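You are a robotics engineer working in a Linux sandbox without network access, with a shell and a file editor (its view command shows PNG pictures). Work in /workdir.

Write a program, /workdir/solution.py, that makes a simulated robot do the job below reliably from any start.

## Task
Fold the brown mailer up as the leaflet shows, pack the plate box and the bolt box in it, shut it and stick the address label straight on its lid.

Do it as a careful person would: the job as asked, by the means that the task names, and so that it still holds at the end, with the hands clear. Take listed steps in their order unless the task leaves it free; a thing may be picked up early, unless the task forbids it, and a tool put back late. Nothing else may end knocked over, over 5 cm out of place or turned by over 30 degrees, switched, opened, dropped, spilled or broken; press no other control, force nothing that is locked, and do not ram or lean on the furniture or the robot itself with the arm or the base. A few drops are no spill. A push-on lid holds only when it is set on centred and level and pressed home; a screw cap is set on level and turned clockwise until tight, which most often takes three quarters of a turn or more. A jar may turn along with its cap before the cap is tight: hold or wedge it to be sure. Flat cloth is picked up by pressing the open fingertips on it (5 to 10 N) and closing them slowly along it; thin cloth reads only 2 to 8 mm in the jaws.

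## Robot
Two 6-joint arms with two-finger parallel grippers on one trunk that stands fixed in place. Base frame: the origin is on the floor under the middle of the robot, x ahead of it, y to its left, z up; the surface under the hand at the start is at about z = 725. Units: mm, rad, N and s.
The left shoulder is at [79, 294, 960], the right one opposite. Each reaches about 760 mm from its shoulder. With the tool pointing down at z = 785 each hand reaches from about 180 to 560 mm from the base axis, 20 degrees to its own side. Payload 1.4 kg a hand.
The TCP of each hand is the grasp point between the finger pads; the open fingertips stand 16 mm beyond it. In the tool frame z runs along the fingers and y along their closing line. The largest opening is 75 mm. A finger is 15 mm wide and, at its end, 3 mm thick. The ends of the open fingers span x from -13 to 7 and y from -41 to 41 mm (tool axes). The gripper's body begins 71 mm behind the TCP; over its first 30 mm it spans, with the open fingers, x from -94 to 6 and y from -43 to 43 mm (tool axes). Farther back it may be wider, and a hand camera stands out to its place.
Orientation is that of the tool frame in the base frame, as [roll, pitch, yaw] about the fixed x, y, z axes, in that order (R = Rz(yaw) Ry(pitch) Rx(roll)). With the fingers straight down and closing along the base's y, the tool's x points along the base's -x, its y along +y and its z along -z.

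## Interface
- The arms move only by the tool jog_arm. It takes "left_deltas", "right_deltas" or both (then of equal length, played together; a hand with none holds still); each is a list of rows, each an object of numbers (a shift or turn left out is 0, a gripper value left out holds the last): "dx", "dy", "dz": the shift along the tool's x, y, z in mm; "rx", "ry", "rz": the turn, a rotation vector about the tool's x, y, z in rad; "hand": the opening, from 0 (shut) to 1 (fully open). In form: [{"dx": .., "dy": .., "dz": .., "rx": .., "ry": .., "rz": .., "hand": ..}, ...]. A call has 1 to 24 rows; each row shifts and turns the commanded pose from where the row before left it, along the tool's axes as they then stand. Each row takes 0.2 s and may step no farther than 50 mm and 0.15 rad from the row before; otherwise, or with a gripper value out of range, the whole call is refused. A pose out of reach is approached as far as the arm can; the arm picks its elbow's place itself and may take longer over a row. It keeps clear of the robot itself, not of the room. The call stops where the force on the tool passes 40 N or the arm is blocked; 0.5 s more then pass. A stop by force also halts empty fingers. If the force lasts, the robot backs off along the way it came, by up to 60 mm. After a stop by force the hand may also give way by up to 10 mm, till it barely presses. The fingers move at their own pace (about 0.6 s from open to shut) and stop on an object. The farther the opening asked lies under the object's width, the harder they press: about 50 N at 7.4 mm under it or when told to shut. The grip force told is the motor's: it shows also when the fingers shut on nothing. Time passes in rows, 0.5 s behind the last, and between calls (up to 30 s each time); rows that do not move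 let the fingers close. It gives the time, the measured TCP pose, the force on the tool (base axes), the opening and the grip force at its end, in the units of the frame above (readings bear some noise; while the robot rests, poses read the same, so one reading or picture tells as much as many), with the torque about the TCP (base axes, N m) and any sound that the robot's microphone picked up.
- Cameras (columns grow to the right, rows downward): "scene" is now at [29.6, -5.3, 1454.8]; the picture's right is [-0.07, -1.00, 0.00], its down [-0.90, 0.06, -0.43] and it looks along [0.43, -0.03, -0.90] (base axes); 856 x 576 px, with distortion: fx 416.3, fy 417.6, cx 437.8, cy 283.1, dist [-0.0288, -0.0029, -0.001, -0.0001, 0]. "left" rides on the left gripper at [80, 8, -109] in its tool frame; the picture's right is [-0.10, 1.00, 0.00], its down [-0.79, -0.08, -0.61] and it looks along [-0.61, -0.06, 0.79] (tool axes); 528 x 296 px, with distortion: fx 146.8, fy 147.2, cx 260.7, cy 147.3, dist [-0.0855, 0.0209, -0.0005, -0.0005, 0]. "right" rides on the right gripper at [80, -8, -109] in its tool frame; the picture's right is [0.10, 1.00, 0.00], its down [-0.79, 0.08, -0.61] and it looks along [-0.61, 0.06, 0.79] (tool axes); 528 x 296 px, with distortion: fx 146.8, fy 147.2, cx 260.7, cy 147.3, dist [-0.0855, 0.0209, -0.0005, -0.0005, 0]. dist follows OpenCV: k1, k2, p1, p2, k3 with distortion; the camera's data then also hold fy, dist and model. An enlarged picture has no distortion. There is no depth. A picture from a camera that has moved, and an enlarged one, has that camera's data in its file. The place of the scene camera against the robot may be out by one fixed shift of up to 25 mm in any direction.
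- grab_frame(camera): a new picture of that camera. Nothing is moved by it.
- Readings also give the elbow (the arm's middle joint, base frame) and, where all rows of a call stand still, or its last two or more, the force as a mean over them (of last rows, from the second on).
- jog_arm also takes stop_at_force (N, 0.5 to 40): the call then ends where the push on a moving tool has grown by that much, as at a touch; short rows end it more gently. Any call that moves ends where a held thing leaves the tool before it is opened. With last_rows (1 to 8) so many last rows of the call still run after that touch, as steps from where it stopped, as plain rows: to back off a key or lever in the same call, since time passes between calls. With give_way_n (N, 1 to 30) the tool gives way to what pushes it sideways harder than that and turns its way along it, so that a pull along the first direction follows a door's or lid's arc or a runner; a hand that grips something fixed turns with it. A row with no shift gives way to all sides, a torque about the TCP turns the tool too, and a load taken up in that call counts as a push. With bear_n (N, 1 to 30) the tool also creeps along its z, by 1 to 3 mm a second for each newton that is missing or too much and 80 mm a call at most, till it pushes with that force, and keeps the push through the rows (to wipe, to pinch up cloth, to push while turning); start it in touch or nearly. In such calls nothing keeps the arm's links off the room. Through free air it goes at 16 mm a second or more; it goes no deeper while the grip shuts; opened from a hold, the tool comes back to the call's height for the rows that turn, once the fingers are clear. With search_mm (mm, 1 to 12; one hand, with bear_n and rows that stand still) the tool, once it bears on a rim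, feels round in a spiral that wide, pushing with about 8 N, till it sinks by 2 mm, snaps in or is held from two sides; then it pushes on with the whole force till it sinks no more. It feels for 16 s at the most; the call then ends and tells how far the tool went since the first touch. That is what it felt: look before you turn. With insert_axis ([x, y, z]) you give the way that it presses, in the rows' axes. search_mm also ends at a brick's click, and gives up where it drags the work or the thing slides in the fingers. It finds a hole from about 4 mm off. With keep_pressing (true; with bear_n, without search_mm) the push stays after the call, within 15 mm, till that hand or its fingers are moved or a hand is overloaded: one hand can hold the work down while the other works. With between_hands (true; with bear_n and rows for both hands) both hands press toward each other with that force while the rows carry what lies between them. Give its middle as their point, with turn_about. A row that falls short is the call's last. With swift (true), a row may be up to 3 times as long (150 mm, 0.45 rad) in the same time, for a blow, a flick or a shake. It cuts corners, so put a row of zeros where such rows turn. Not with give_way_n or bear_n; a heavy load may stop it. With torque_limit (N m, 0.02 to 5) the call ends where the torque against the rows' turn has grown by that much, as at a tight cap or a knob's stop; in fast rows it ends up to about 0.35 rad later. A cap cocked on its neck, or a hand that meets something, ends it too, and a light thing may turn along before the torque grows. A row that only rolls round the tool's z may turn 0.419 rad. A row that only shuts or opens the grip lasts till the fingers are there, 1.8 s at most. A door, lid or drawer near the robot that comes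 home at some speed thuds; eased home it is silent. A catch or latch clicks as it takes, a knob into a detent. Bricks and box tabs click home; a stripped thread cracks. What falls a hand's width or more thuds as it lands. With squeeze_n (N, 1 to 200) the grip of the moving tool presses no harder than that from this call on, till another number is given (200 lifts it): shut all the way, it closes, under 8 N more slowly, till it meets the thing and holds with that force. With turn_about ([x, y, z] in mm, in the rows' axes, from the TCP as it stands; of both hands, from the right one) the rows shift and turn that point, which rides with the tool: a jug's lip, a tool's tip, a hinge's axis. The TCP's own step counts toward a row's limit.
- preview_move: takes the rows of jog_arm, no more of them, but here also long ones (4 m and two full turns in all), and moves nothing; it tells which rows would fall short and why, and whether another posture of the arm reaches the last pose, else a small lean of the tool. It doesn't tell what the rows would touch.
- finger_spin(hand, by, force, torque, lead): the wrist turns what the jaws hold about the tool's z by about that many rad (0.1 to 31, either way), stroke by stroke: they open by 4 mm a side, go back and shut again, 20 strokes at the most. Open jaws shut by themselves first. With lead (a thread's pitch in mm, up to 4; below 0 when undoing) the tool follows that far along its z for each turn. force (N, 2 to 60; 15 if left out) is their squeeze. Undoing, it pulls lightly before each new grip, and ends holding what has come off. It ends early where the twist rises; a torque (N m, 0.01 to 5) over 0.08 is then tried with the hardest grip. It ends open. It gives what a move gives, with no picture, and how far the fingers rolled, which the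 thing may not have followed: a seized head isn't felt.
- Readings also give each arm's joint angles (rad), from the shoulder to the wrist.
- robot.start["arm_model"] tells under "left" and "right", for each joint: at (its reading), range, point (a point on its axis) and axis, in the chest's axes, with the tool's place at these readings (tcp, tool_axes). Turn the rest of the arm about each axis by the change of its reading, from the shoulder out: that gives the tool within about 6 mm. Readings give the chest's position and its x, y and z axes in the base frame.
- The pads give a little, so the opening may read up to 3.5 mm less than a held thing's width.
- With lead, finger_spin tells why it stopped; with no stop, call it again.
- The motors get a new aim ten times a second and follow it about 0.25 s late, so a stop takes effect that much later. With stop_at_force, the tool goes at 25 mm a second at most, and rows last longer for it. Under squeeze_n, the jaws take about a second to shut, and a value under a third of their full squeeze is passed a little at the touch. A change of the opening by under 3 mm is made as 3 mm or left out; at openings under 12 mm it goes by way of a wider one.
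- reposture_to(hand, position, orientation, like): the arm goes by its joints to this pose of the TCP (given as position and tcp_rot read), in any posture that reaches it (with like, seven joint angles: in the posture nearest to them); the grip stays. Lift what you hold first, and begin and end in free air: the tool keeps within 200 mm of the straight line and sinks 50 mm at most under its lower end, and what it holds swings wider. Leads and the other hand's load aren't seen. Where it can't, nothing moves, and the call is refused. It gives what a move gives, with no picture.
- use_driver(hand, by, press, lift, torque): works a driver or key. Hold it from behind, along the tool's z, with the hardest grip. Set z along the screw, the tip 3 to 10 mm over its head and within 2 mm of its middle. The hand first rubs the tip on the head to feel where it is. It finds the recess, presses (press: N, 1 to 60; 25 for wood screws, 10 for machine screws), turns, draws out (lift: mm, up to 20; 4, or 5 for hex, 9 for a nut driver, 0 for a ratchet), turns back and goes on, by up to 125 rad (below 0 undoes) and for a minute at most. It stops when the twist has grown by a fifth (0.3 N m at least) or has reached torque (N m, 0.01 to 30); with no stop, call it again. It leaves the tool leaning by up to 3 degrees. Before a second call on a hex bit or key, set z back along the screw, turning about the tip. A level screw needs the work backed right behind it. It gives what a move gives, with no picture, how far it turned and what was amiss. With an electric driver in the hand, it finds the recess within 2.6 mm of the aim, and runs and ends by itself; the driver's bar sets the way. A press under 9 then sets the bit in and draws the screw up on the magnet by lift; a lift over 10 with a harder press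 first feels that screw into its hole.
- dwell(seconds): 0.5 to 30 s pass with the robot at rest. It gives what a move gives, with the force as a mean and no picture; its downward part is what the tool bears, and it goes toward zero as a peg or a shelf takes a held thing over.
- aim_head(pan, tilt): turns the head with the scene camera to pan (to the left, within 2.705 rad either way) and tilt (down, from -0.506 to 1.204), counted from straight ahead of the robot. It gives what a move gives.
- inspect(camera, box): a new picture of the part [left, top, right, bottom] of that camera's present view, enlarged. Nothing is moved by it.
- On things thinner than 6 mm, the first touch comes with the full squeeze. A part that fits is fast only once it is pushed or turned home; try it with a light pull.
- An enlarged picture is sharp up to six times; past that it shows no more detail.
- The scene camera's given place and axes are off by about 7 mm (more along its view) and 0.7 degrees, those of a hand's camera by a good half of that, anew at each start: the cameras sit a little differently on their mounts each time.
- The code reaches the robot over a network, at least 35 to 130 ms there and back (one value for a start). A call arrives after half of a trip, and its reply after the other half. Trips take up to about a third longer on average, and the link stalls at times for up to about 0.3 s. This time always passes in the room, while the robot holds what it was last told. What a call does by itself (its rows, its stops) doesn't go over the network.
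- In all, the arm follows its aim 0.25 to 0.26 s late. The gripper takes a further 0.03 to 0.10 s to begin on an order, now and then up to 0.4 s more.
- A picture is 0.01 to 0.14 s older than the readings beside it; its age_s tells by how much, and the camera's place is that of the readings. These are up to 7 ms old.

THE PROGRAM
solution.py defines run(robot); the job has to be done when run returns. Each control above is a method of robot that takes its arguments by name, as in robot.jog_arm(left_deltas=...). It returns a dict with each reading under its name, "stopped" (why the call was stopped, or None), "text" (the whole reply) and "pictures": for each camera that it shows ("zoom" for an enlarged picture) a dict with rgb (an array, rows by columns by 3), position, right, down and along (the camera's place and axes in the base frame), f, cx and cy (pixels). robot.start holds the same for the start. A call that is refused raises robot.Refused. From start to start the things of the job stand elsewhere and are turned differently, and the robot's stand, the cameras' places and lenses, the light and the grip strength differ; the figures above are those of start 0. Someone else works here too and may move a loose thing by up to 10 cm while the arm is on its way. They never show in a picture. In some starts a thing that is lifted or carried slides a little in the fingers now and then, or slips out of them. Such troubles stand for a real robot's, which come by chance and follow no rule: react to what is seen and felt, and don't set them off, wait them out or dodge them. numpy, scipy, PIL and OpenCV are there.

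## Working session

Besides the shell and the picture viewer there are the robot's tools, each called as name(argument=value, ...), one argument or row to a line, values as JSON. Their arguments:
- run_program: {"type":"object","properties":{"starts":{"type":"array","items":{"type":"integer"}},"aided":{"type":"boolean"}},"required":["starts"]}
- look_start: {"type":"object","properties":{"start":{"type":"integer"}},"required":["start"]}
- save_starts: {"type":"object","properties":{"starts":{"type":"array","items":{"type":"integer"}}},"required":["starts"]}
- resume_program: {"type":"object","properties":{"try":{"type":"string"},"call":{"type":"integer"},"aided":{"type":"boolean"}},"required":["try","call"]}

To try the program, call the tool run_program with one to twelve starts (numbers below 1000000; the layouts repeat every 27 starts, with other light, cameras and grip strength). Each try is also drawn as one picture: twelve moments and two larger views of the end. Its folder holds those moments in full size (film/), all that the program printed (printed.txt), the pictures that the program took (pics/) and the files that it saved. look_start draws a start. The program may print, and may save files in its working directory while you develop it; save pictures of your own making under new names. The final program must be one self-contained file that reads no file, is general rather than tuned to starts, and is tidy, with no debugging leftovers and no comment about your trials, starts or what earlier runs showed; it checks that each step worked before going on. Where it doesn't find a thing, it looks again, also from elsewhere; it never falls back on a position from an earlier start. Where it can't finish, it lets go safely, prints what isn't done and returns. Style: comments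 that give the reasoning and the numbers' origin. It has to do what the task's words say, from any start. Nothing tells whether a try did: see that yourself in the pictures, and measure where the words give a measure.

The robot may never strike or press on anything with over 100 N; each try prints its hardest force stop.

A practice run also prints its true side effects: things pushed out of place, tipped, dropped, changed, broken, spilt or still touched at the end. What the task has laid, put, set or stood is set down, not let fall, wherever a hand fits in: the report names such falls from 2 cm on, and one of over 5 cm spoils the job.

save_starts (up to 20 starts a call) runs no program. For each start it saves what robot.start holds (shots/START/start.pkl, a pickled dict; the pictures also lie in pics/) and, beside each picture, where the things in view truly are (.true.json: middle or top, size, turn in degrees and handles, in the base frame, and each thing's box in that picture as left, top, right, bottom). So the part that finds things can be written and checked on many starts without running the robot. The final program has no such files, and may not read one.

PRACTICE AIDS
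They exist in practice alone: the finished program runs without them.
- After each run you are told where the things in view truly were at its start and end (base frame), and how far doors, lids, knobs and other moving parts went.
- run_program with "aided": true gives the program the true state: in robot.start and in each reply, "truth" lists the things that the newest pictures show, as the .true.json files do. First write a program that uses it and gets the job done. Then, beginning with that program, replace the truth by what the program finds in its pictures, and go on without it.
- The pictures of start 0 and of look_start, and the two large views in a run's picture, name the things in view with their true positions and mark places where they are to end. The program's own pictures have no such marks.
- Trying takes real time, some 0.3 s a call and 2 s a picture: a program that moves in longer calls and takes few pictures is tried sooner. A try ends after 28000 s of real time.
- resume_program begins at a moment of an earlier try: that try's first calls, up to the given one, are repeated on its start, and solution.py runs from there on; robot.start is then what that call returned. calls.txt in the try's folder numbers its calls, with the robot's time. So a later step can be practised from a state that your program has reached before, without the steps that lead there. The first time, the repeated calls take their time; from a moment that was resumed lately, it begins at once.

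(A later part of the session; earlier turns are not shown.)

```bash
cd /workdir && cat src/p_pack.py src/q_shut.py; sed -n 150,239p src/g_moves.py
```

```text
    # ------------------------------------------------------------ packing

    def remember(self, name, block):
        """Notes where a thing is. What lies in or on the mailer is in nothing's way."""
        self.blocks[name] = block
        self.things.pop(name, None)
        if not self.contains(block):
            self.things[name] = block.points()
            if name == "label":
                self.things["feeder"] = Block(block(0, FEEDER_BEHIND, -FEEDER[2] / 2), block.R, FEEDER).points()

    def contains(self, block):
        return (np.abs(self.mailer.local(block.centre)[:2]) < (100, 60)).all()

    def sight(self, names, camera="scene"):
        """Looks for the named things. Gives those that the camera does not show."""
        missing, card = [], Card(self.mailer, self.angles)
        view = self.view(camera, hidden_by=card) if names else None
        for name in names:
            block = locate_thing(view, name, self.table + FEEDER[2] * (name == "label"))
            if block is None:
                missing.append(name)
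                continue
            if self.contains(block):
                # There it lies on the mailer's floor or lid, and so elsewhere on the same line of sight.
                z = self.table + (LABEL_SPOT[2] if name == "label" else CARD + block.size[2] / 2)
                block = Block(view.on_level(view.project(block.centre), z)[0], block.R, block.size)
            if camera == "scene":
                block = fit_block(self.view(camera, block.points(), card), name, block, (5, 5, 0, 0, 0, 3), (6, 4, 3, 2, 2))[0]
            if name not in self.blocks or np.linalg.norm(block.centre - self.blocks[name].centre) > 4:
                self.note(f"sight {name} {camera} {block.centre} {block.yaw:.1f} local {self.mailer.local(block.centre)} {wrap(2 * (block.yaw - self.mailer.yaw)) / 2:.1f}")
            self.remember(name, block)
        return missing

    def survey(self, names):
        """Finds the named things, moving the arms out of the camera's way as need be."""
        for aside in (400, 120, 560):
            for hand in {"right" if name == "label" else "left" for name in names} - {self.holding}:
                self.travel(hand, self.home(hand, aside))
            names = self.sight(names)
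            if not names:
                return
        for name in names:
            if name not in self.blocks or not self.peep(name):
                raise GiveUp(f"the {name} is not to be seen")

    def peep(self, name):
        """Looks with a hand's camera round where a thing was last seen; the standing lid may hide it."""
        hand = "right" if name == "label" else "left"
        if hand == self.holding:
            self.release()
        tree, upright = self.obstacles(), ATTITUDES[ATTITUDES[:, 2, 2] < -0.85]
        for shift in ((0, 0), (60, 0), (-60, 0), (0, 80), (0, -80)):
            aims = [Aim(self.blocks[name].centre + vec(*shift, height), R, OPEN) for R in upright for height in (90, 140)]
            room = np.minimum(self.clearance(hand, aims, tree), 200 * self.rig.margin(hand, *stack(aims)))
            if room.max() > 15:
                self.travel(hand, aims[np.argmax(np.minimum(room, 30) - [30 * aim.R[2, 2] for aim in aims])])
                self.rig.wait(0.5)
                if not self.sight([name], hand):
                    return True
        return False

    def shove(self, name, shift):
        """Draws a box along by a fingertip on its top."""
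        block = self.blocks[name]
        cloud, top = self.things.pop(name, None), block(0, 0, block.size[2] / 2)
        tree, parts = self.obstacles(), np.linspace(0, 1, int(np.linalg.norm(shift) / 25) + 2)
        way = lambda R, parts: [Aim(top + part * shift, R, 0, at=fingertip(R, UP, -2)) for part in parts]

        def room(R):
            aims = way(R, (0, 1))
            aims += [aims[0].moved(45 * UP), aims[1].moved(30 * UP)]
            return min(100 * self.reach("left", aims), self.clearance("left", aims, tree).min() + 8, 20) - 15 * R[2, 2]
        aims = way(max(ATTITUDES[ATTITUDES[:, 2, 2] < -0.6], key=room), parts)
        self.note(f"shove {name} {shift} room {room(aims[0].R):.0f}")
        if cloud is not None:
            self.things[name] = cloud
        self.travel("left", aims[0].moved(45 * UP))
        self.draw({"left": aims})
        self.remember(name, Block(block.centre + shift, block.R, block.size))

    def fetch(self, name):
        """Draws a box that cannot be gripped where it lies to a free place, about 400 mm from the arm's foot."""
        cloud, centre = self.things.pop(name), self.blocks[name].centre
        tree, self.things[name] = self.obstacles(), cloud

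        def worth(shift):
            free = [min(tree.query(cloud[::3] + part * shift)[0].min(), 60) for part in (0.1, 0.3, 0.5, 0.7, 1)]
            off = abs(np.linalg.norm((centre + shift - self.rig.arms["left"].foot)[:2]) - 400)
            return 10 * min(*free, 15) + 2 * free[-1] - off - 5 * max(self.edge + 15 - cloud[:, 0].min() - shift[0], 0)
        self.shove(name, max((length * vec(cos(a), sin(a), 0) for length in (50, 90, 130) for a in range(0, 360, 20)), key=worth))

    def choose_grip(self, name):
        """The left hand's grip (an aim in the box's own axes) and the box's turn in the mailer that leave
        most room, and the room that the grip has on the table."""
        block, best, cloud = self.blocks[name], (-np.inf,), self.things.pop(name)
        tree, way = self.obstacles(), lowering(name)
        for lean, end, along in itertools.product(range(-40, 41, 10), (0, 180), (-20, -10, 0, 10, 20)):
            grip = box_grip(name, lean, end, along)
            picks = [grip.placed(block).moved(up * UP) for up in (0, 60)]
            room = min(self.clearance("left", picks, tree, table=False).min(), 100 * self.reach("left", picks))
            for flip in (0, 180):
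                puts = [grip.placed(Block(place.centre, place.R @ yawed(flip), place.size)).moved(0, block.size[1] + 4) for place in way]
                rooms = room, self.room("left", puts, ("lid", "tuck", "left wing", "right wing")), 4 * self.room("left", puts, PANELS) + 20
                score = sum(min(r, 25) + 4 * min(r - 10, 0) for r in rooms) - 0.2 * abs(along) - 0.15 * abs(lean)
                if score > best[0]:
                    best = score, grip, yawed(flip), room, rooms, (lean, end, along, flip)
        self.note("grip", name, best[5], np.array(best[4]))
        self.things[name] = cloud
        return best[1:4]

    def pick(self, name):
        """Grips the box where it lies. Gives it as a block in the tool's frame, and its turn in the mailer."""
        rig, fetched = self.rig, 0
        for _ in range(6):
            self.survey([name])
            if self.contains(self.blocks[name]):
                raise Blocked(f"the {name} is in the mailer")
            block, (grip, flip, room) = self.blocks[name], self.choose_grip(name)
            if room < 8 - 4 * fetched:
                self.fetch(name)
                fetched += 1
                continue
            self.travel("left", grip.placed(block).moved(50 * UP))
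            mend = rig.settle("left", grip.placed(block).moved(50 * UP))
            view = self.view("left")
            seen, matched, _ = fit_block(view, name, block, (8, 8, 0, 0, 0, 4))
            self.note(f"hover {(seen.centre - block.centre) * 10} {seen.yaw - block.yaw:.1f} share {matched:.2f}")
            self.seen_block(view, seen)
            # Otherwise it has been moved since the scene camera saw it.
            if matched > 0.7:
                break
        else:
            raise Blocked(f"the {name} cannot be gripped")
        rig.go({"left": [mend(grip.placed(seen).moved(up * UP)) for up in (20, 0)]}, step=10)
        rig.go({"left": [rig.aims["left"].moved(0, 0)] * 6}, squeeze_n=20)
        self.trace("gripped", "left")
        p, R = rig.pose("left")
        held = Block((seen.centre - p) @ R * (1, 0, 1), grip.R.T, seen.size)
        self.check_grip(held)
        del self.things[name]
        return held, flip

    def check_grip(self, held):
        # The pads give, so the opening reads up to 3.5 mm less than the box's width (task sheet).
        if abs(self.rig.opening("left") - held.size[1] + 1) > 5:
            raise Blocked("the box is not between the fingers")

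    def put_in(self, name, held, flip):
        rig, way = self.rig, lowering(name)
        carrying = lambda place: Aim(place.centre, place.R @ flip @ held.R.T, 0, at=held.centre)
        rig.go({"left": rig.aims["left"].moved(30 * UP)}, step=10)
        self.check_grip(held)
        self.carry("left", held, carrying(way[0]).moved(15 * UP))
        self.check_grip(held)
        # It may have slid and turned between the fingers.
        p, R = rig.pose("left")
        view = self.view("left")
        seen, matched, _ = fit_block(view, name, Block(p + R @ held.centre, R @ held.R, held.size), (12, 1, 4, 1, 6, 1), (20, 12, 8, 5, 3, 2, 2))
        self.note(f"held {held.centre * 10} {(seen.centre - p) @ R * 10} {np.degrees(rotvec(held.R.T @ R.T @ seen.R))} share {matched:.2f}")
        self.seen_block(view, seen)
        if matched > 0.7:
            held = Block((held.centre + ((seen.centre - p) @ R - held.centre) * 0.8) * (1, 0, 1), R.T @ seen.R, held.size)
        aims = [carrying(place).placed(self.mailer) for place in way]
        mend = rig.settle("left", aims[1])
        rig.go({"left": [mend(aim) for aim in aims[2:]]}, step=5)
        self.check_grip(held)
        self.trace(f"down {self.mailer.local(rig.tip('left', held.centre))}", "left")
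        rig.go({"left": [rig.aims["left"].moved(0, held.size[1] + 6)] * 3}, squeeze_n=200)
        last = rig.aims["left"]
        rig.go({"left": [last.moved(25 * last.R @ held.R[:, 2]), mend(aims[0]).moved(0, last.opening)]}, step=10)
        self.packed.add(name)

    def pack(self, name):
        rig, way = self.rig, lowering(name)
        self.arrange(*[{"left": [box_grip(name, lean, end, 0).placed(place) for place in way[::2]]} for lean in (-20, 0, 20) for end in (0, 180)])
        if self.contains(self.blocks[name]):
            self.hold_wall()
            self.shove(name, self.mailer(way[-1].centre * (1, 1.2, 0)) - self.blocks[name](0, 0, 0) * (1 - UP) - self.table * UP)
            self.packed.add(name)
            return
        self.release()
        held, flip = self.pick(name)
        origin = rig.aims["left"]
        try:
            self.put_in(name, held, flip)
        except Blocked:
            # A box that is still in the hand goes back to where it lay.
            if abs(rig.opening("left") - held.size[1] + 1) < 4:
                rig.go({"left": rig.here("left").moved(50 * UP)}, step=10)
                self.carry("left", held, origin.moved(30 * UP).placed(self.mailer.inverse()))
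                rig.go({"left": origin}, step=8)
            raise

    def stowed(self, name):
        """Whether the box lies in the mailer, clear of where wings, tuck and second box have to go."""
        if self.sight([name]) or self.dry:
            # The walls may hide it; then it counts that it was let go inside.
            return name in self.packed
        points = self.mailer.local(self.blocks[name].points())
        return np.abs(points[:, 0]).max() < 94 and points[:, 1].max() < 66 and points[:, 1].min() > (5 if name == "plate box" else -54)

    def carry(self, hand, held, goal):
        self.rig.arms[hand].load = np.array([(*p, 5) for p in held.points(20)])
        try:
            self.approach(hand, goal)
        finally:
            self.rig.arms[hand].load = np.zeros((0, 4))

    def seen_block(self, view, block):
        pass

    # ------------------------------------------------------------ shutting

    def fold_wing(self, hand):
        rig = self.rig
        self.arrange(WingFold(hand, self.angles).work)
        self.release()
        move = WingFold(hand, self.angles)
        grip = lambda *a: move.grip(*a).placed(self.mailer)
        self.approach(hand, move.grip(move.first, 40, 55))
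        mend = rig.settle(hand, grip(move.first, 40))
        rig.go({hand: [mend(grip(move.first))] * 3}, squeeze_n=200)
        self.trace("pinched", hand)
        rig.go({hand: [mend(grip(a)) for a in np.linspace(move.first, move.over, 20)]}, swing=0.14)
        rig.wait(5)
        self.trace("over", hand)
        rig.go({hand: [grip(a) for a in np.linspace(move.over, 88, 8)] + [grip(88, 36)] * 2 + [grip(88, 36, 55)]}, swing=0.14)
        self.angles[f"{hand} wing"] = 86

    def fold_tuck(self):
        self.hold_wall()
        move = TuckFold(self.angles)
        self.travel("left", move.entry[0].placed(self.mailer))
        self.play("left", move.entry[1:], step=15)
        self.play("left", move.arc[:1] * 3, squeeze_n=200)
        self.trace("pinched", "left")
        self.play("left", move.arc, step=30, swing=0.09)
        self.rig.wait(7)
        self.trace("over", "left")
        self.play("left", move.forward, step=20)
        self.rig.wait(3)
        self.play("left", move.out, step=15)
        self.angles = {**self.angles, "lid": -2, "tuck": 68}

    def fold_lid(self):
        self.hold_wall()
        move = LidFold(dict(self.angles))
        self.travel("left", move.entry.placed(self.mailer))
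        self.play("left", move.bend, step=10)
        self.angles.update({"lid": 10, "tuck": move.BENT})
        self.trace("bent", "left")
        self.release()
        self.track("left", move.carry, 3, step=12)
        self.trace("carried", "left")
        self.play("left", move.roll, swing=0.08)
        self.trace("rolled", "left")
        self.track("left", move.press, step=8)
        self.play("left", [move.pressing(90, 90, 62, force) for force in (8, 8, 14, 14)])
        self.rig.wait(5)
        self.trace(f"pressed {self.mailer.local(self.rig.tip('left', self.rig.aims['left'].at))}", "left")
        self.angles.update({"lid": 90, "tuck": 90})
        self.let_go("left", 110)

    def trace(self, tag, hand):
        pass

def side_grip(hand):
    """A pinch on a locked side wall, whose middle lies 3 mm inside its crease."""
    hinge = crease(f"{hand} outer", {}, y=29)
    return Aim(hinge.at(90, 28, -3.2), hinge.astride(90, AWAY, 48), 32)


class WingFold:
    """The wing is pinched and turned about its crease; a push would fold the lid as well."""

    def __init__(self, hand, angles, over=146):
        self.hand, self.over, self.first = hand, over, angles[f"{hand} wing"]
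        self.hinge = crease(f"{hand} wing", angles, y=205)
        self.work = {hand: [self.grip(self.first, 40, 55), self.grip(88, 36, 55)] + [self.grip(a) for a in np.linspace(self.first, over, 6)]}

    def grip(self, angle, opening=0, back=0):
        R = self.hinge.astride(angle, -UP, 45) @ yawed(180)
        return Aim(self.hinge.at(angle, 35) - back * R[:, 2], R, opening)


class TuckFold:
    """The tuck's crease is as stiff as the lid's, so a push would fold the lid instead. The left hand
    pinches the tuck and turns it, while it leans on the lid the other way; then it sets the lid upright."""

    def __init__(self, angles, over=122, back=-45):
        self.angles, lid, first = angles, angles["lid"], angles["tuck"]
        self.entry = [self.grip(lid, first, 0, 50, 78), self.grip(lid, first, 0, 50)]
        self.arc = [self.grip(np.interp(a, (first, over), (lid, back)), a, np.interp(a, (first, first + 40), (0, 5))) for a in np.linspace(first, over, 14)]
        self.forward = [self.grip(a, over + back - a, force) for a, force in zip(np.linspace(back, 6, 6), (4, 2, 0, -1, -2, -2))]
        self.out = [self.grip(-2, 70)] + [self.grip(-2, 70, 0, 50)] * 3 + [self.grip(-2, 70, 0, 50, 78)]
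        self.work = {"left": self.entry + self.arc[1::3] + self.forward[1::2] + self.out[-1:]}

    def grip(self, lid, tuck, force=0.0, opening=0, radius=24):
        hinge = crease("tuck", {**self.angles, "lid": lid}, x=-10)
        aim = Aim(hinge.at(tuck, radius), hinge.astride(tuck, vec(1, 0, 0), 40), opening)
        # Equal and opposite moments at both creases are one force through the lid's middle.
        middle = hinge.at(0, -59)
        return Aim(middle, aim.R, opening, -force * hinge.raised, (middle - aim.tcp) @ aim.R)


class LidFold:
    """One fingertip of the left hand bends the tuck under and the other comes behind the lid. So held, the lid
    is carried down till the tuck is behind the front wall. Then the hand rolls onto the finger on the lid,
    which lets the tuck out, and presses. Only the tuck's spring against the front wall keeps the lid shut,
    so the tuck is bent little farther than the 102 degrees that it takes to pass that wall."""

    BENT, ROLL, RADIUS, SIDEWAYS = 118, 30, 36, vec(1, 0, 0)

    def __init__(self, angles):
        self.angles, lid, first = angles, angles["lid"], min(angles["tuck"], 100)
        self.entry = self.bending(lid, first, 20, 0, 30)
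        self.bend = [self.bending(np.interp(a, (first, self.BENT), (lid, 8)), a, np.interp(a, (100, self.BENT), (20, 0)), np.interp(a, (first, first + 25), (1, 5)))
                     for a in np.linspace(first, self.BENT, 9)]
        self.carry = [self.carrying(a) for a in np.linspace(10, 72, 15)]
        self.roll = [self.pressing(72, aslant, opening) for aslant, opening in ((33, 42), (39, 46), (48, 52), (60, 58), (72, 62))]
        self.press = [self.pressing(a, a, 62) for a in (76, 81, 86, 90)]
        self.work = {"left": [self.entry] + self.bend[::4] + self.carry[::4] + self.roll[::2] + self.press[-1:]}

    def fold(self, lid):
        return crease("tuck", {**self.angles, "lid": lid}, x=5)

    def bending(self, lid, tuck, gap, force, behind=CARD / 2):
        hinge, aslant = self.fold(lid), np.interp(tuck, (70, self.BENT - 10), (5, self.ROLL))
        point, R = hinge.at(tuck, self.RADIUS, behind), hinge.astride(-aslant, self.SIDEWAYS, 45)
        opening = min(((point - hinge.point) @ hinge.raised + CARD / 2 + gap) / cos(aslant) - 2, OPEN)
        return Aim(point, R, opening, force * unit(hinge.at(0, -118) - point), fingertip(R, hinge.raised, opening))

    def carrying(self, lid):
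        # Bearing down shuts the lid, which takes 3.6 N there, and keeps the box from sliding.
        down = np.interp(lid, (20, 60), (6.5, 4.2))
        return self.bending(lid, self.BENT, 0, 0).moved(0, force=-down * UP - max(3.6 - down * sin(lid), 0) / cos(lid) * AWAY)

    def pressing(self, lid, aslant, opening, force=5.5):
        hinge = self.fold(lid)
        R = hinge.astride(-aslant, self.SIDEWAYS, 45)
        return Aim(hinge.at(0, -self.RADIUS, CARD / 2), R, opening, -force * UP, fingertip(R, -hinge.normal(-aslant), opening))


def box_grip(name, lean, end, along):
    """A grip across the box, in its own axes, with the fingertips 5 mm above its underside."""
    R = yawed(end) @ axes(vec(sin(lean), 0, -cos(lean)), vec(1, 0, 0))
    return Aim((along, 0, 5 - SIZES[name][2] / 2), R, SIZES[name][1] + 22, at=fingertip(R, UP) * (1, 0, 1))


def lowering(name):
    """The box's places on its way into the mailer. The fingers are too thick to stand between a box and a
    wall, so the first box goes to the back wall tilted."""
    x, tilt, ys = {"plate box": (-12, 22, (0, 8, 16, 31, 31)), "bolt box": (15, 0, (-14, -22, -23, -18, -18))}[name]
    floor = CARD + SIZES[name][1] / 2 * sin(tilt) + SIZES[name][2] / 2 * cos(tilt)
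    return [Block((x, y, floor + up), turn(vec(np.radians(tilt), 0, 0)), SIZES[name]) for y, up in zip(ys, (80, 40, 20, 3, -1.5))]
```

```bash
cd /workdir && X='approach|true/seen' W=190 ./V 126_start12 '^135[0-9] ' 60
```

```text
1351 release r e[-1 -2 2] F[0 -0 0] w24/0 
1352 let_go r e[1 -2 -4] F[1 -1 -2] w24/0 
1362 settle l e[-1 1 3] F[-1 0 1] w40/0 
1363 settle l e[-1 1 4] F[0 1 0] w40/0 
1364 fold_wing l e[-1 5 4] F[-0 -0 1] w2/60 | lid=2
1369 fold_wing l e[-4 0 6] F[-1 -0 2] w2/60 | back=90 Lwing=26 M[572 172 730]28
1379 fold_wing l e[0 3 1] F[1 2 -1] w36/0 | Lwing=6 lid=4 M[555 109 726]-3
 look share 0.14 moved [ 2 -12] 0.3
 search 0.16 [535 155 725] -153
 search 0.28 [544 139 725] -171
 look share 0.27 moved [-0 9] 0.6
 search 0.13 [531 153 725] -149
 search 0.58 [546 118 725] -3
 look share 0.84 moved [0 -9] 0.4
== 1382s left wing folded in RETRY
 arrange from [546 108] -3 worth [-215] to [505 153] -77 worth 26
 route cost 5069 space 19
 BLOCKED arrange: a pose is out of reach
1406 recover r e[-6 -1 -5] F[1 0 0] w38/0 
 reset left
 reset right
 look share 0.84 moved [1 -0] 0.0
 arrange from [546 108] -3 worth [-215] to [505 153] -77 worth 26
 route cost 5179 space 20
 BLOCKED arrange: a pose is out of reach
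 BLOCKED recover: a pose is out of reach
1443 recover r e[0 -0 -0] F[2 0 0] w52/0 
 reset left
 reset right
 look share 0.84 moved [0 0] -0.0
 arrange from [546 108] -3 worth [-215] to [505 153] -77 worth 26
 route cost 5206 space 20
 BLOCKED arrange: a pose is out of reach
 BLOCKED recover: a pose is out of reach
1479 recover r e[1 -0 -1] F[1 -0 0] w52/0 
 reset left
 reset right
 look share 0.84 moved [-0 -0] 0.0
 arrange from [546 108] -3 worth [-215] to [505 153] -77 worth 26
 route cost 5201 space 20
 BLOCKED arrange: a pose is out of reach
1503 recover r e[-10 0 -5] F[1 -1 -0] w38/0 
 reset left
 reset right
 look share 0.83 moved [0 0] -0.0
 arrange from [546 108] -3 worth [-215] to [505 153] -77 worth 26
 route cost 5206 space 20
 BLOCKED arrange: a pose is out of reach
1527 recover r e[-3 -0 -1] F[-0 -0 0] w38/0 
 reset left
 reset right
 look share 0.84 moved [0 -0] 0.0
 arrange from [546 108] -3 worth [-215] to [505 153] -77 worth 26
 route cost 5211 space 20
 BLOCKED arrange: a pose is out of reach
1550 recover r e[-8 -0 -5] F[0 1 -1] w38/0 
 reset left
 reset right
 look share 0.84 moved [-0 0] -0.0
 arrange from [546 108] -3 worth [-215] to [505 153] -77 worth 26
```

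```bash
cd /workdir && X='approach|true/seen' W=190 ./V 126_start25 '^13[0-9][0-9] ' 100 | sed -n '1,100p' | awk 'NR>8' | cut -c1-160 | head -90
```

```text
1329 latch_side l e[8 -6 -5] F[-3 -5 27] w13/28 r[-1 -0 0] | Linner=111 Ltop=69 M[429 125 726]-93
1330 latch_side l e[10 -7 -4] F[0 -8 29] w17/27 r[-1 -1 1] | Linner=106 Ltop=74
1331 latch_side l e[11 -6 -2] F[-0 -8 34] w21/28 r[-1 1 0] | front=84 Linner=102 Ltop=79
1333s heard: click, click stopped in row 4 (left hand): the force on the tool passed its limit at 40 N 
 STOP l F[-3 1 7] T[-9 7 -2] q[24 34 0 142 -43 121 -1] m0.58 r F[0 1 0] T[-0 0 0] q[43 65 0 57 51 81 -46] m0.64 {'squeeze_n': 24}
 BLOCKED the left side wall is not locked: stopped in row 4 (left hand): the force on the tool passed its limit at 40 N 
1348 recover l e[-3 -2 -3] F[0 1 -2] w37/0 r[-0 -0 0] | back=84 front=87 M[432 123 727]-93
1350 recover r e[-2 -1 -6] F[-0 0 -0] w75/0 | lid=-2
 reset left
 reset right
 look share 0.84 moved [6 8] -1.9
== 1363s right side wall locked
 arranged [432 123] -93 worth [26]
== 1363s right back ear folded 
1376 hold_wall l e[-1 1 2] F[-0 0 1] w32/0 
1378 hold_wall l e[0 1 2] F[0 -1 0] w9/33 
1382 hold_wall l e[2 -6 -5] F[1 0 14] w9/33 
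 pusher cost 70 180/39/-114 180/39/-114 180/39/-114 180/39/-114 160/39/-118 140/39/-122 131/52/-120 131/52/-120 115/52/-119 115/52/-96 115/52/-96 115/52/-96 98/
1388 push_flap l e[2 -6 -5] F[1 1 13] w9/33 r e[2 -0 3] F[0 -2 0] w0/39 
1389 track l e[1 -5 -5] F[-0 0 14] w9/32 r e[2 1 -3] F[-1 3 -1] w0/40 | Rbe=21
1392 track l e[1 -6 -5] F[0 2 13] w9/33 r e[1 2 2] F[1 1 -0] w0/40 | Rbe=60 M[429 124 726]-94
1394 track l e[2 -6 -5] F[-1 1 13] w9/33 r e[1 4 4] F[1 -1 0] w0/40 | Rbe=108
1395 track l e[2 -7 -6] F[0 0 14] w9/33 r e[-1 1 4] F[2 -2 -0] w0/40 | Rbe=153
1396 track l e[2 -6 -5] F[0 1 14] w9/33 r e[-3 -0 4] F[3 -2 0] w0/40 | Rbe=163
1408 push_flap l e[1 -5 -5] F[0 1 13] w9/33 r e[-3 -0 -3] F[-0 -2 0] w0/39 | Rbe=96
 look share 0.88 moved [-1 -1] -0.5
== 1412s right front ear folded
 pusher cost 69 138/26/-141 120/39/-142 131/52/-133 131/52/-133 131/52/-133 131/52/-133 131/52/-133 131/52/-133 131/52/-133 131/52/-133 138/65/-127 152/65/-113 
1421 push_flap l e[1 -5 -5] F[1 0 12] w9/33 r e[2 -1 1] F[-0 -1 1] w0/40 
1423 track l e[2 -6 -5] F[-0 -0 14] w9/33 r e[1 -2 -0] F[1 -1 1] w0/39 | Rfe=26
1424 track l e[3 -6 -5] F[0 0 13] w9/34 r e[-0 -2 1] F[1 -1 0] w0/40 | Rfe=69
1426 track l e[2 -6 -5] F[1 2 12] w9/34 r e[1 0 2] F[2 -2 1] w0/40 | Rfe=104
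1427 track l e[1 -5 -5] F[0 -0 12] w9/34 r e[-2 -2 1] F[0 1 1] w0/39 | Rfe=148
1428 track l e[0 -5 -5] F[0 -1 13] w9/33 r e[-0 0 1] F[-0 1 -0] w0/39 | Rfe=152
1440 push_flap l e[1 -6 -5] F[-0 1 14] w9/34 r e[-2 1 -1] F[0 2 -1] w0/39 | Rfe=90
 look share 0.86 moved [0 -0] 0.0
== 1444s right side roll
 arranged [431 124] -93 worth [26]
 look share 0.86 moved [0 -0] 0.0
1455 roll_side l e[1 -6 -5] F[-1 1 12] w9/33 r e[6 -1 -1] F[2 -1 1] w0/39 
1457 track l e[3 -6 -5] F[-1 1 14] w9/33 r e[-1 1 1] F[2 -0 -1] w0/39 | Rinner=37 Router=21 Rtop=11
1459 track l e[3 -6 -5] F[-1 1 13] w9/34 r e[-5 -0 7] F[1 -1 0] w37/0 | Rinner=33 Router=57 Rtop=9
1460 track l e[2 -6 -5] F[-0 2 14] w9/33 r e[-2 -3 -0] F[2 -3 2] w75/0 | Rinner=30 Router=84 Rtop=7
1462 track l e[2 -7 -5] F[-1 3 13] w9/33 r e[ 2 -6 -10] F[4 -1 2] w74/0 | Rinner=43 Router=90 Rtop=15
1463 track l e[1 -6 -5] F[0 -0 14] w9/33 r e[5 -6 -8] F[2 -1 2] w75/0 | Rinner=45 Rtop=30
1464 roll_side l e[0 -6 -5] F[1 1 15] w9/33 r e[6 -7 -9] F[-0 0 2] w56/1 | Rinner=49 Rtop=44
1465 roll_side l e[0 -6 -5] F[1 1 13] w9/33 r e[ 8 -7 -12] F[1 -2 2] w56/0 
1466 roll_side l e[0 -6 -5] F[0 1 14] w9/33 r e[ 8 -10 -16] F[-0 0 1] w56/0 
1467 roll_side l e[0 -6 -5] F[1 1 14] w9/33 r e[ 6 -10 -12] F[1 1 2] w53/1 | Rtop=50
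1468 roll_side l e[0 -6 -5] F[1 1 14] w9/33 r e[ 6 -9 -10] F[1 -1 3] w49/1 | Rinner=50 Rtop=57
1468 roll_side l e[0 -6 -5] F[1 1 12] w9/33 r e[5 -8 -9] F[1 -1 3] w43/0 | Rinner=53 Rtop=63
1469 roll_side l e[0 -6 -5] F[-0 0 13] w9/33 r e[4 -8 -8] F[1 -0 3] w43/0 
1471 roll_side l e[0 -6 -5] F[1 0 12] w9/33 r e[2 -7 -6] F[1 -1 2] w38/1 | Rtop=70
1472 roll_side l e[-0 -6 -5] F[1 0 15] w9/33 r e[0 -2 8] F[3 -3 4] w18/14 | Rbe=91 Rinner=66 Rtop=95
1474 latch_side l e[-0 -6 -5] F[-0 2 13] w9/33 r e[0 -1 -0] F[3 -1 10] w18/32 | Rinner=70 Rtop=92
1476 latch_side l e[-0 -6 -5] F[0 2 13] w9/33 r e[-4 1 -2] F[2 -2 10] w20/11 
1478 latch_side l e[-0 -6 -5] F[0 2 11] w9/34 r e[-3 -1 -2] F[0 -2 16] w21/13 
1480 latch_side l e[-0 -6 -5] F[0 1 11] w9/33 r e[-3 -1 -4] F[2 -4 20] w21/11 
1482 latch_side l e[-0 -6 -5] F[1 1 12] w9/33 r e[-3 -0 -3] F[1 -2 21] w22/11 
1484 latch_side l e[-0 -6 -5] F[0 2 12] w9/32 r e[-3 0 -1] F[1 -2 21] w22/12 
1485 latch_side l e[-0 -6 -5] F[1 4 11] w9/34 r e[-1 -0 -1] F[3 -4 22] w20/21 | Rinner=78 Rtop=86
1487s stopped in row 4 (right hand): the arm was blocked
 STOP l F[1 3 0] T[-2 1 0] q[14 28 0 142 -40 100 4] m0.58 r F[-3 -4 3] T[8 -2 4] q[50 50 0 93 6 133 38] m0.79 {'squeeze_n': 24}
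1503s heard: click, click
1503 latch_side l e[-0 0 0] F[-2 1 -0] w9/33 r e[-8 -1 -3] F[3 -3 19] w12/28 | Rinner=101 Rtop=80 M[432 133 727]-93
1505 latch_side l e[2 1 0] F[-1 -1 1] w9/51 r e[ 0 -7 -14] F[-3 2 16] w22/0 | Rinner=85 Rtop=95 M[432 130 727]-93
1507 let_go l e[-11 -14 -24] F[ 4 3 -12] w10/51 | Linner=106 Ltop=73 M[421 150 750]-91
1511s stopped in row 15 (left hand): the held thing left the tool
 reset left
1527 latch_side r e[-10 -6 2] F[-2 -0 17] w9/24 | M[422 147 727]-95
1528 latch_side r e[-12 -6 -0] F[2 -1 15] w10/25 
 look share 0.66 moved [-21 -10] -1.5
== 1528s plate box packed
 arranged [423 146] -95 worth [12 22 18 21 2 10]
1538 release r e[4 -2 -6] F[0 0 -0] w32/0 | M[418 135 726]-93
1540 let_go r e[2 -0 -7] F[-0 -0 -1] w32/0 
 reset right
 grip plate box (0, 180, 0, 0) [25 12 35]
1554 settle l e[1 1 2] F[1 -2 -1] w68/0 
1554 settle l e[1 1 1] F[0 -2 0] w68/0 
 hover [-14 22 -0] -0.1 share 1.00
1556 pick l e[0 3 3] F[0 -0 -0] w68/0 
1560 pick l e[1 1 -0] F[-0 1 0] w45/18 
1561 put_in l e[ 2 -1 -12] F[-2 4 -3] w45/19 
 reset left
 search 0.74 [421 138 725] -93
1575 pack l e[-2 -8 -12] F[-1 -0 -2] w45/19 
1585 pack l e[-2 -1 4] F[-1 -0 1] w45/19 
 BLOCKED the plate box is not packed: the mailer has been moved
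1588 recover l e[1 -3 -4] F[1 -1 -0] w59/0 
```

```bash
cd /workdir && ls -d runs/126*; X='approach|pusher|route' W=170 ./V 126_start6 'left side roll' 75
```

```text
runs/126_start12
runs/126_start13
runs/126_start18
runs/126_start2
runs/126_start21
runs/126_start23
runs/126_start25
runs/126_start3
runs/126_start4
runs/126_start5
runs/126_start6
runs/126_start7
== 1468s left side roll
 arranged [435 33] -78 worth [25]
 holder right free 3 apart 47 at [88 9 3] z [-4 0 -9] x [-9 0 4]
1484 hold r[0 -3 10] 
1487 hold r[-1 -1 18] 
 look share 0.83 moved [-0 0] 0.1
 true/seen front=65/101! | err [-6 -1] -0.1
1489 roll_side l e[-8 3 0] F[-3 -1 1] w0/39 r[-0 -1 17] 
1492 track l e[-1 2 4] F[-1 1 -1] w0/39 r[1 -1 18] | Linner=37 Louter=23 Ltop=10
1493 track l e[2 -3 3] F[-2 -2 0] w37/0 r[3 -0 18] | Linner=34 Louter=57 Ltop=9
1495 track l e[-0 -5 2] F[-1 -1 0] w75/0 r[2 -2 18] | Louter=83
1496 track l e[-1 -6 -5] F[-2 1 2] w75/0 r[-0 0 19] | Lbe=103 Lfe=97 Linner=38 Louter=93 Ltop=11
1497 track l e[-6 -4 -3] F[-1 -0 4] w75/0 r[-0 -1 18] | Lbe=112 Lfe=101 Linner=48 Ltop=18
1498 roll_side l e[-6 -6 -4] F[-1 -0 2] w56/0 r[-0 -1 18] | Linner=63 Ltop=20
1499 roll_side l e[-5 -8 -7] F[-1 -1 2] w56/0 r[1 -1 19] | Linner=66
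1500 roll_side l e[-4 -8 -5] F[-0 0 2] w53/0 r[0 0 18] | Lbe=107 Linner=74
1502 roll_side l e[-2 -7 -3] F[-0 -0 4] w48/1 r[-0 -2 19] | Lbe=104 Lfe=98 Linner=83
1503 roll_side l e[-0 -7 -4] F[0 -0 3] w48/0 r[0 -1 19] 
1503 roll_side l e[0 -6 -3] F[1 0 3] w48/0 r[1 -1 18] | Linner=85 Ltop=18
1504 roll_side l e[3 -5 2] F[-1 -3 6] w43/1 r[-1 0 18] | Linner=90 Ltop=15
1505 roll_side l e[5 -4 4] F[-1 -4 7] w43/2 r[-1 -0 18] | Lbe=105
1506 roll_side l e[7 -3 5] F[-1 -5 8] w44/2 r[-0 -1 18] | Lbe=107
1507 roll_side l e[10 0 12] F[-4 -8 11] w40/7 r[0 -1 19] | Linner=96 Ltop=12
1507 roll_side l e[13 2 13] F[-1 -5 10] w40/6 r[0 -2 18] 
1508 roll_side l e[15 2 14] F[0 -6 11] w40/6 r[-0 -1 19] 
1510 roll_side l e[-6 -12 -13] F[-0 -0 -1] w56/0 r[1 -0 19] | Lbe=92 Lfe=89 Linner=92 Louter=88 Ltop=14
1511 roll_side l e[-11 -14 -17] F[-1 -0 -0] w56/0 r[0 -1 19] 
1512 roll_side l e[-11 -16 -18] F[-1 -0 0] w56/0 r[-0 -1 18] | Linner=89 Louter=86
1513 roll_side l e[-8 -13 -10] F[-1 -1 2] w53/1 r[-1 -1 18] 
1513 roll_side l e[-7 -13 -10] F[-1 -1 2] w53/1 r[0 -1 19] 
1514 roll_side l e[-6 -12 -10] F[-0 -1 1] w53/0 r[-0 -2 18] 
1515 roll_side l e[-2 -11 -6] F[-1 -2 4] w49/2 r[1 -1 18] | Lfe=98 Louter=91 Ltop=12
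1516 roll_side l e[ 1 -10 -5] F[-0 -0 5] w49/2 r[0 -1 18] | Lbe=94
1516 roll_side l e[ 3 -10 -4] F[1 -2 4] w49/1 r[0 -1 19] 
1518 roll_side l e[7 -5 2] F[-0 -3 5] w43/1 r[-0 -0 18] | Lbe=101 Lfe=99 Linner=93 Ltop=10
1519 roll_side l e[10 -3 5] F[1 -3 6] w43/2 r[-1 -1 19] | Louter=93
1520 roll_side l e[14 -1 8] F[0 -2 5] w43/1 r[-1 -1 19] 
1521 roll_side l e[19 1 14] F[-2 -5 7] w39/4 r[0 -1 19] | Lbe=110 Linner=97 Ltop=8
1522 roll_side l e[21 2 14] F[-1 -6 9] w39/2 r[0 -1 18] 
1522 roll_side l e[21 2 14] F[-1 -4 7] w39/3 r[0 -1 20] 
1524 roll_side l e[-9 -11 -14] F[0 -1 1] w56/0 r[0 -1 18] | Lbe=92 Lfe=89 Linner=93 Louter=88 Ltop=13
1525 roll_side l e[-12 -17 -18] F[-0 -0 -0] w56/0 r[-1 -1 18] 
1526 roll_side l e[-14 -17 -19] F[-1 -1 1] w56/1 r[0 -1 18] | Linner=91
1527 roll_side l e[-14 -16 -15] F[-0 -1 1] w53/0 r[1 -1 18] | Lfe=93 Linner=93 Louter=91
1529s stopped in row 1 (left hand): the held thing left the tool
1545 roll_side l e[-11 -12 -10] F[-2 -3 6] w48/2 r[-1 3 18] | back=76 Lbe=99 Lfe=96 Linner=96 M[445 34 726]-79
1545 roll_side l e[-10 -11 -9] F[-1 -1 5] w48/2 r[-1 1 18] 
1546 roll_side l e[-9 -11 -9] F[-1 -1 3] w48/2 r[-1 2 19] 
1548 roll_side l e[-6 -11 -5] F[-4 -3 7] w44/5 r[-1 2 18] | Linner=99 Ltop=11
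1548 roll_side l e[-5 -10 -3] F[-3 -4 7] w44/6 r[-2 0 19] 
1549 roll_side l e[-4 -10 -2] F[-2 -4 8] w44/6 r[-0 2 18] 
1550 roll_side l e[-2 -7 4] F[-4 -6 10] w41/14 r[-0 2 18] | Lbe=96 Lfe=93 Linner=102
1551 roll_side l e[-1 -4 8] F[-3 -8 13] w40/10 r[-1 1 17] | M[448 35 726]-81
1552 roll_side l e[1 -1 12] F[-3 -7 14] w40/8 r[-1 1 17] 
1553 roll_side l e[9 25 34] F[-1 -2 9] w18/4 r[-2 1 18] | Lbe=98 Lfe=95 Linner=98 M[454 34 726]-84
1555 latch_side l e[1 13 6] F[1 2 5] w14/1 r[0 1 17] | Linner=96
1556 latch_side l e[2 7 3] F[-0 -0 9] w0/20 r[0 1 18] | Lbe=92 Lfe=90 Linner=88 Louter=78 Ltop=14
1558 latch_side l e[-3 5 -1] F[-0 -0 14] w0/20 r[-1 2 19] | Lfe=83 Louter=75
1560 latch_side l e[-5 5 -2] F[-0 1 17] w0/20 r[-1 2 16] 
 BLOCKED the left side wall is not locked: the side wall is not between the fingers
1564 recover l e[-5 -1 -3] F[0 -0 -0] w14/0 r[-0 1 18] | Linner=59 Louter=53 Ltop=8
1568 recover r e[-1 -5 -6] F[1 -1 -0] w74/0 | Rwing=3
 reset left
 reset right
 look share 0.93 moved [3 10] -5.8
 true/seen Lfe=82/84 Linner=59/75! Louter=53/55 Ltop=8/-10! Lwing=14/15 | err [-7 -1] 0.1
== 1579s left side wall locked RETRY
== 1579s back wall has sunk
 holder right free 22 apart 368 at [118 0 3] z [ 0 0 -10] x [10 0 0]
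1588 hold r[0 -1 9] 
1590 hold r[1 1 18] 
1595 push_flap l e[-1 1 4] F[-1 -1 0] w0/40 r[-1 1 17] 
1597 track l e[-6 9 -7] F[-2 5 -1] w0/40 r[0 -1 19] | Lwing=34 Router=2 M[451 34 730]-83
1601 push_flap l e[0 -2 -8] F[0 -1 -1] w0/40 r[1 -2 17] | back=78 Lwing=16 Router=-0 M[450 34 727]-83
 look share 0.92 moved [0 -2] 1.0
```

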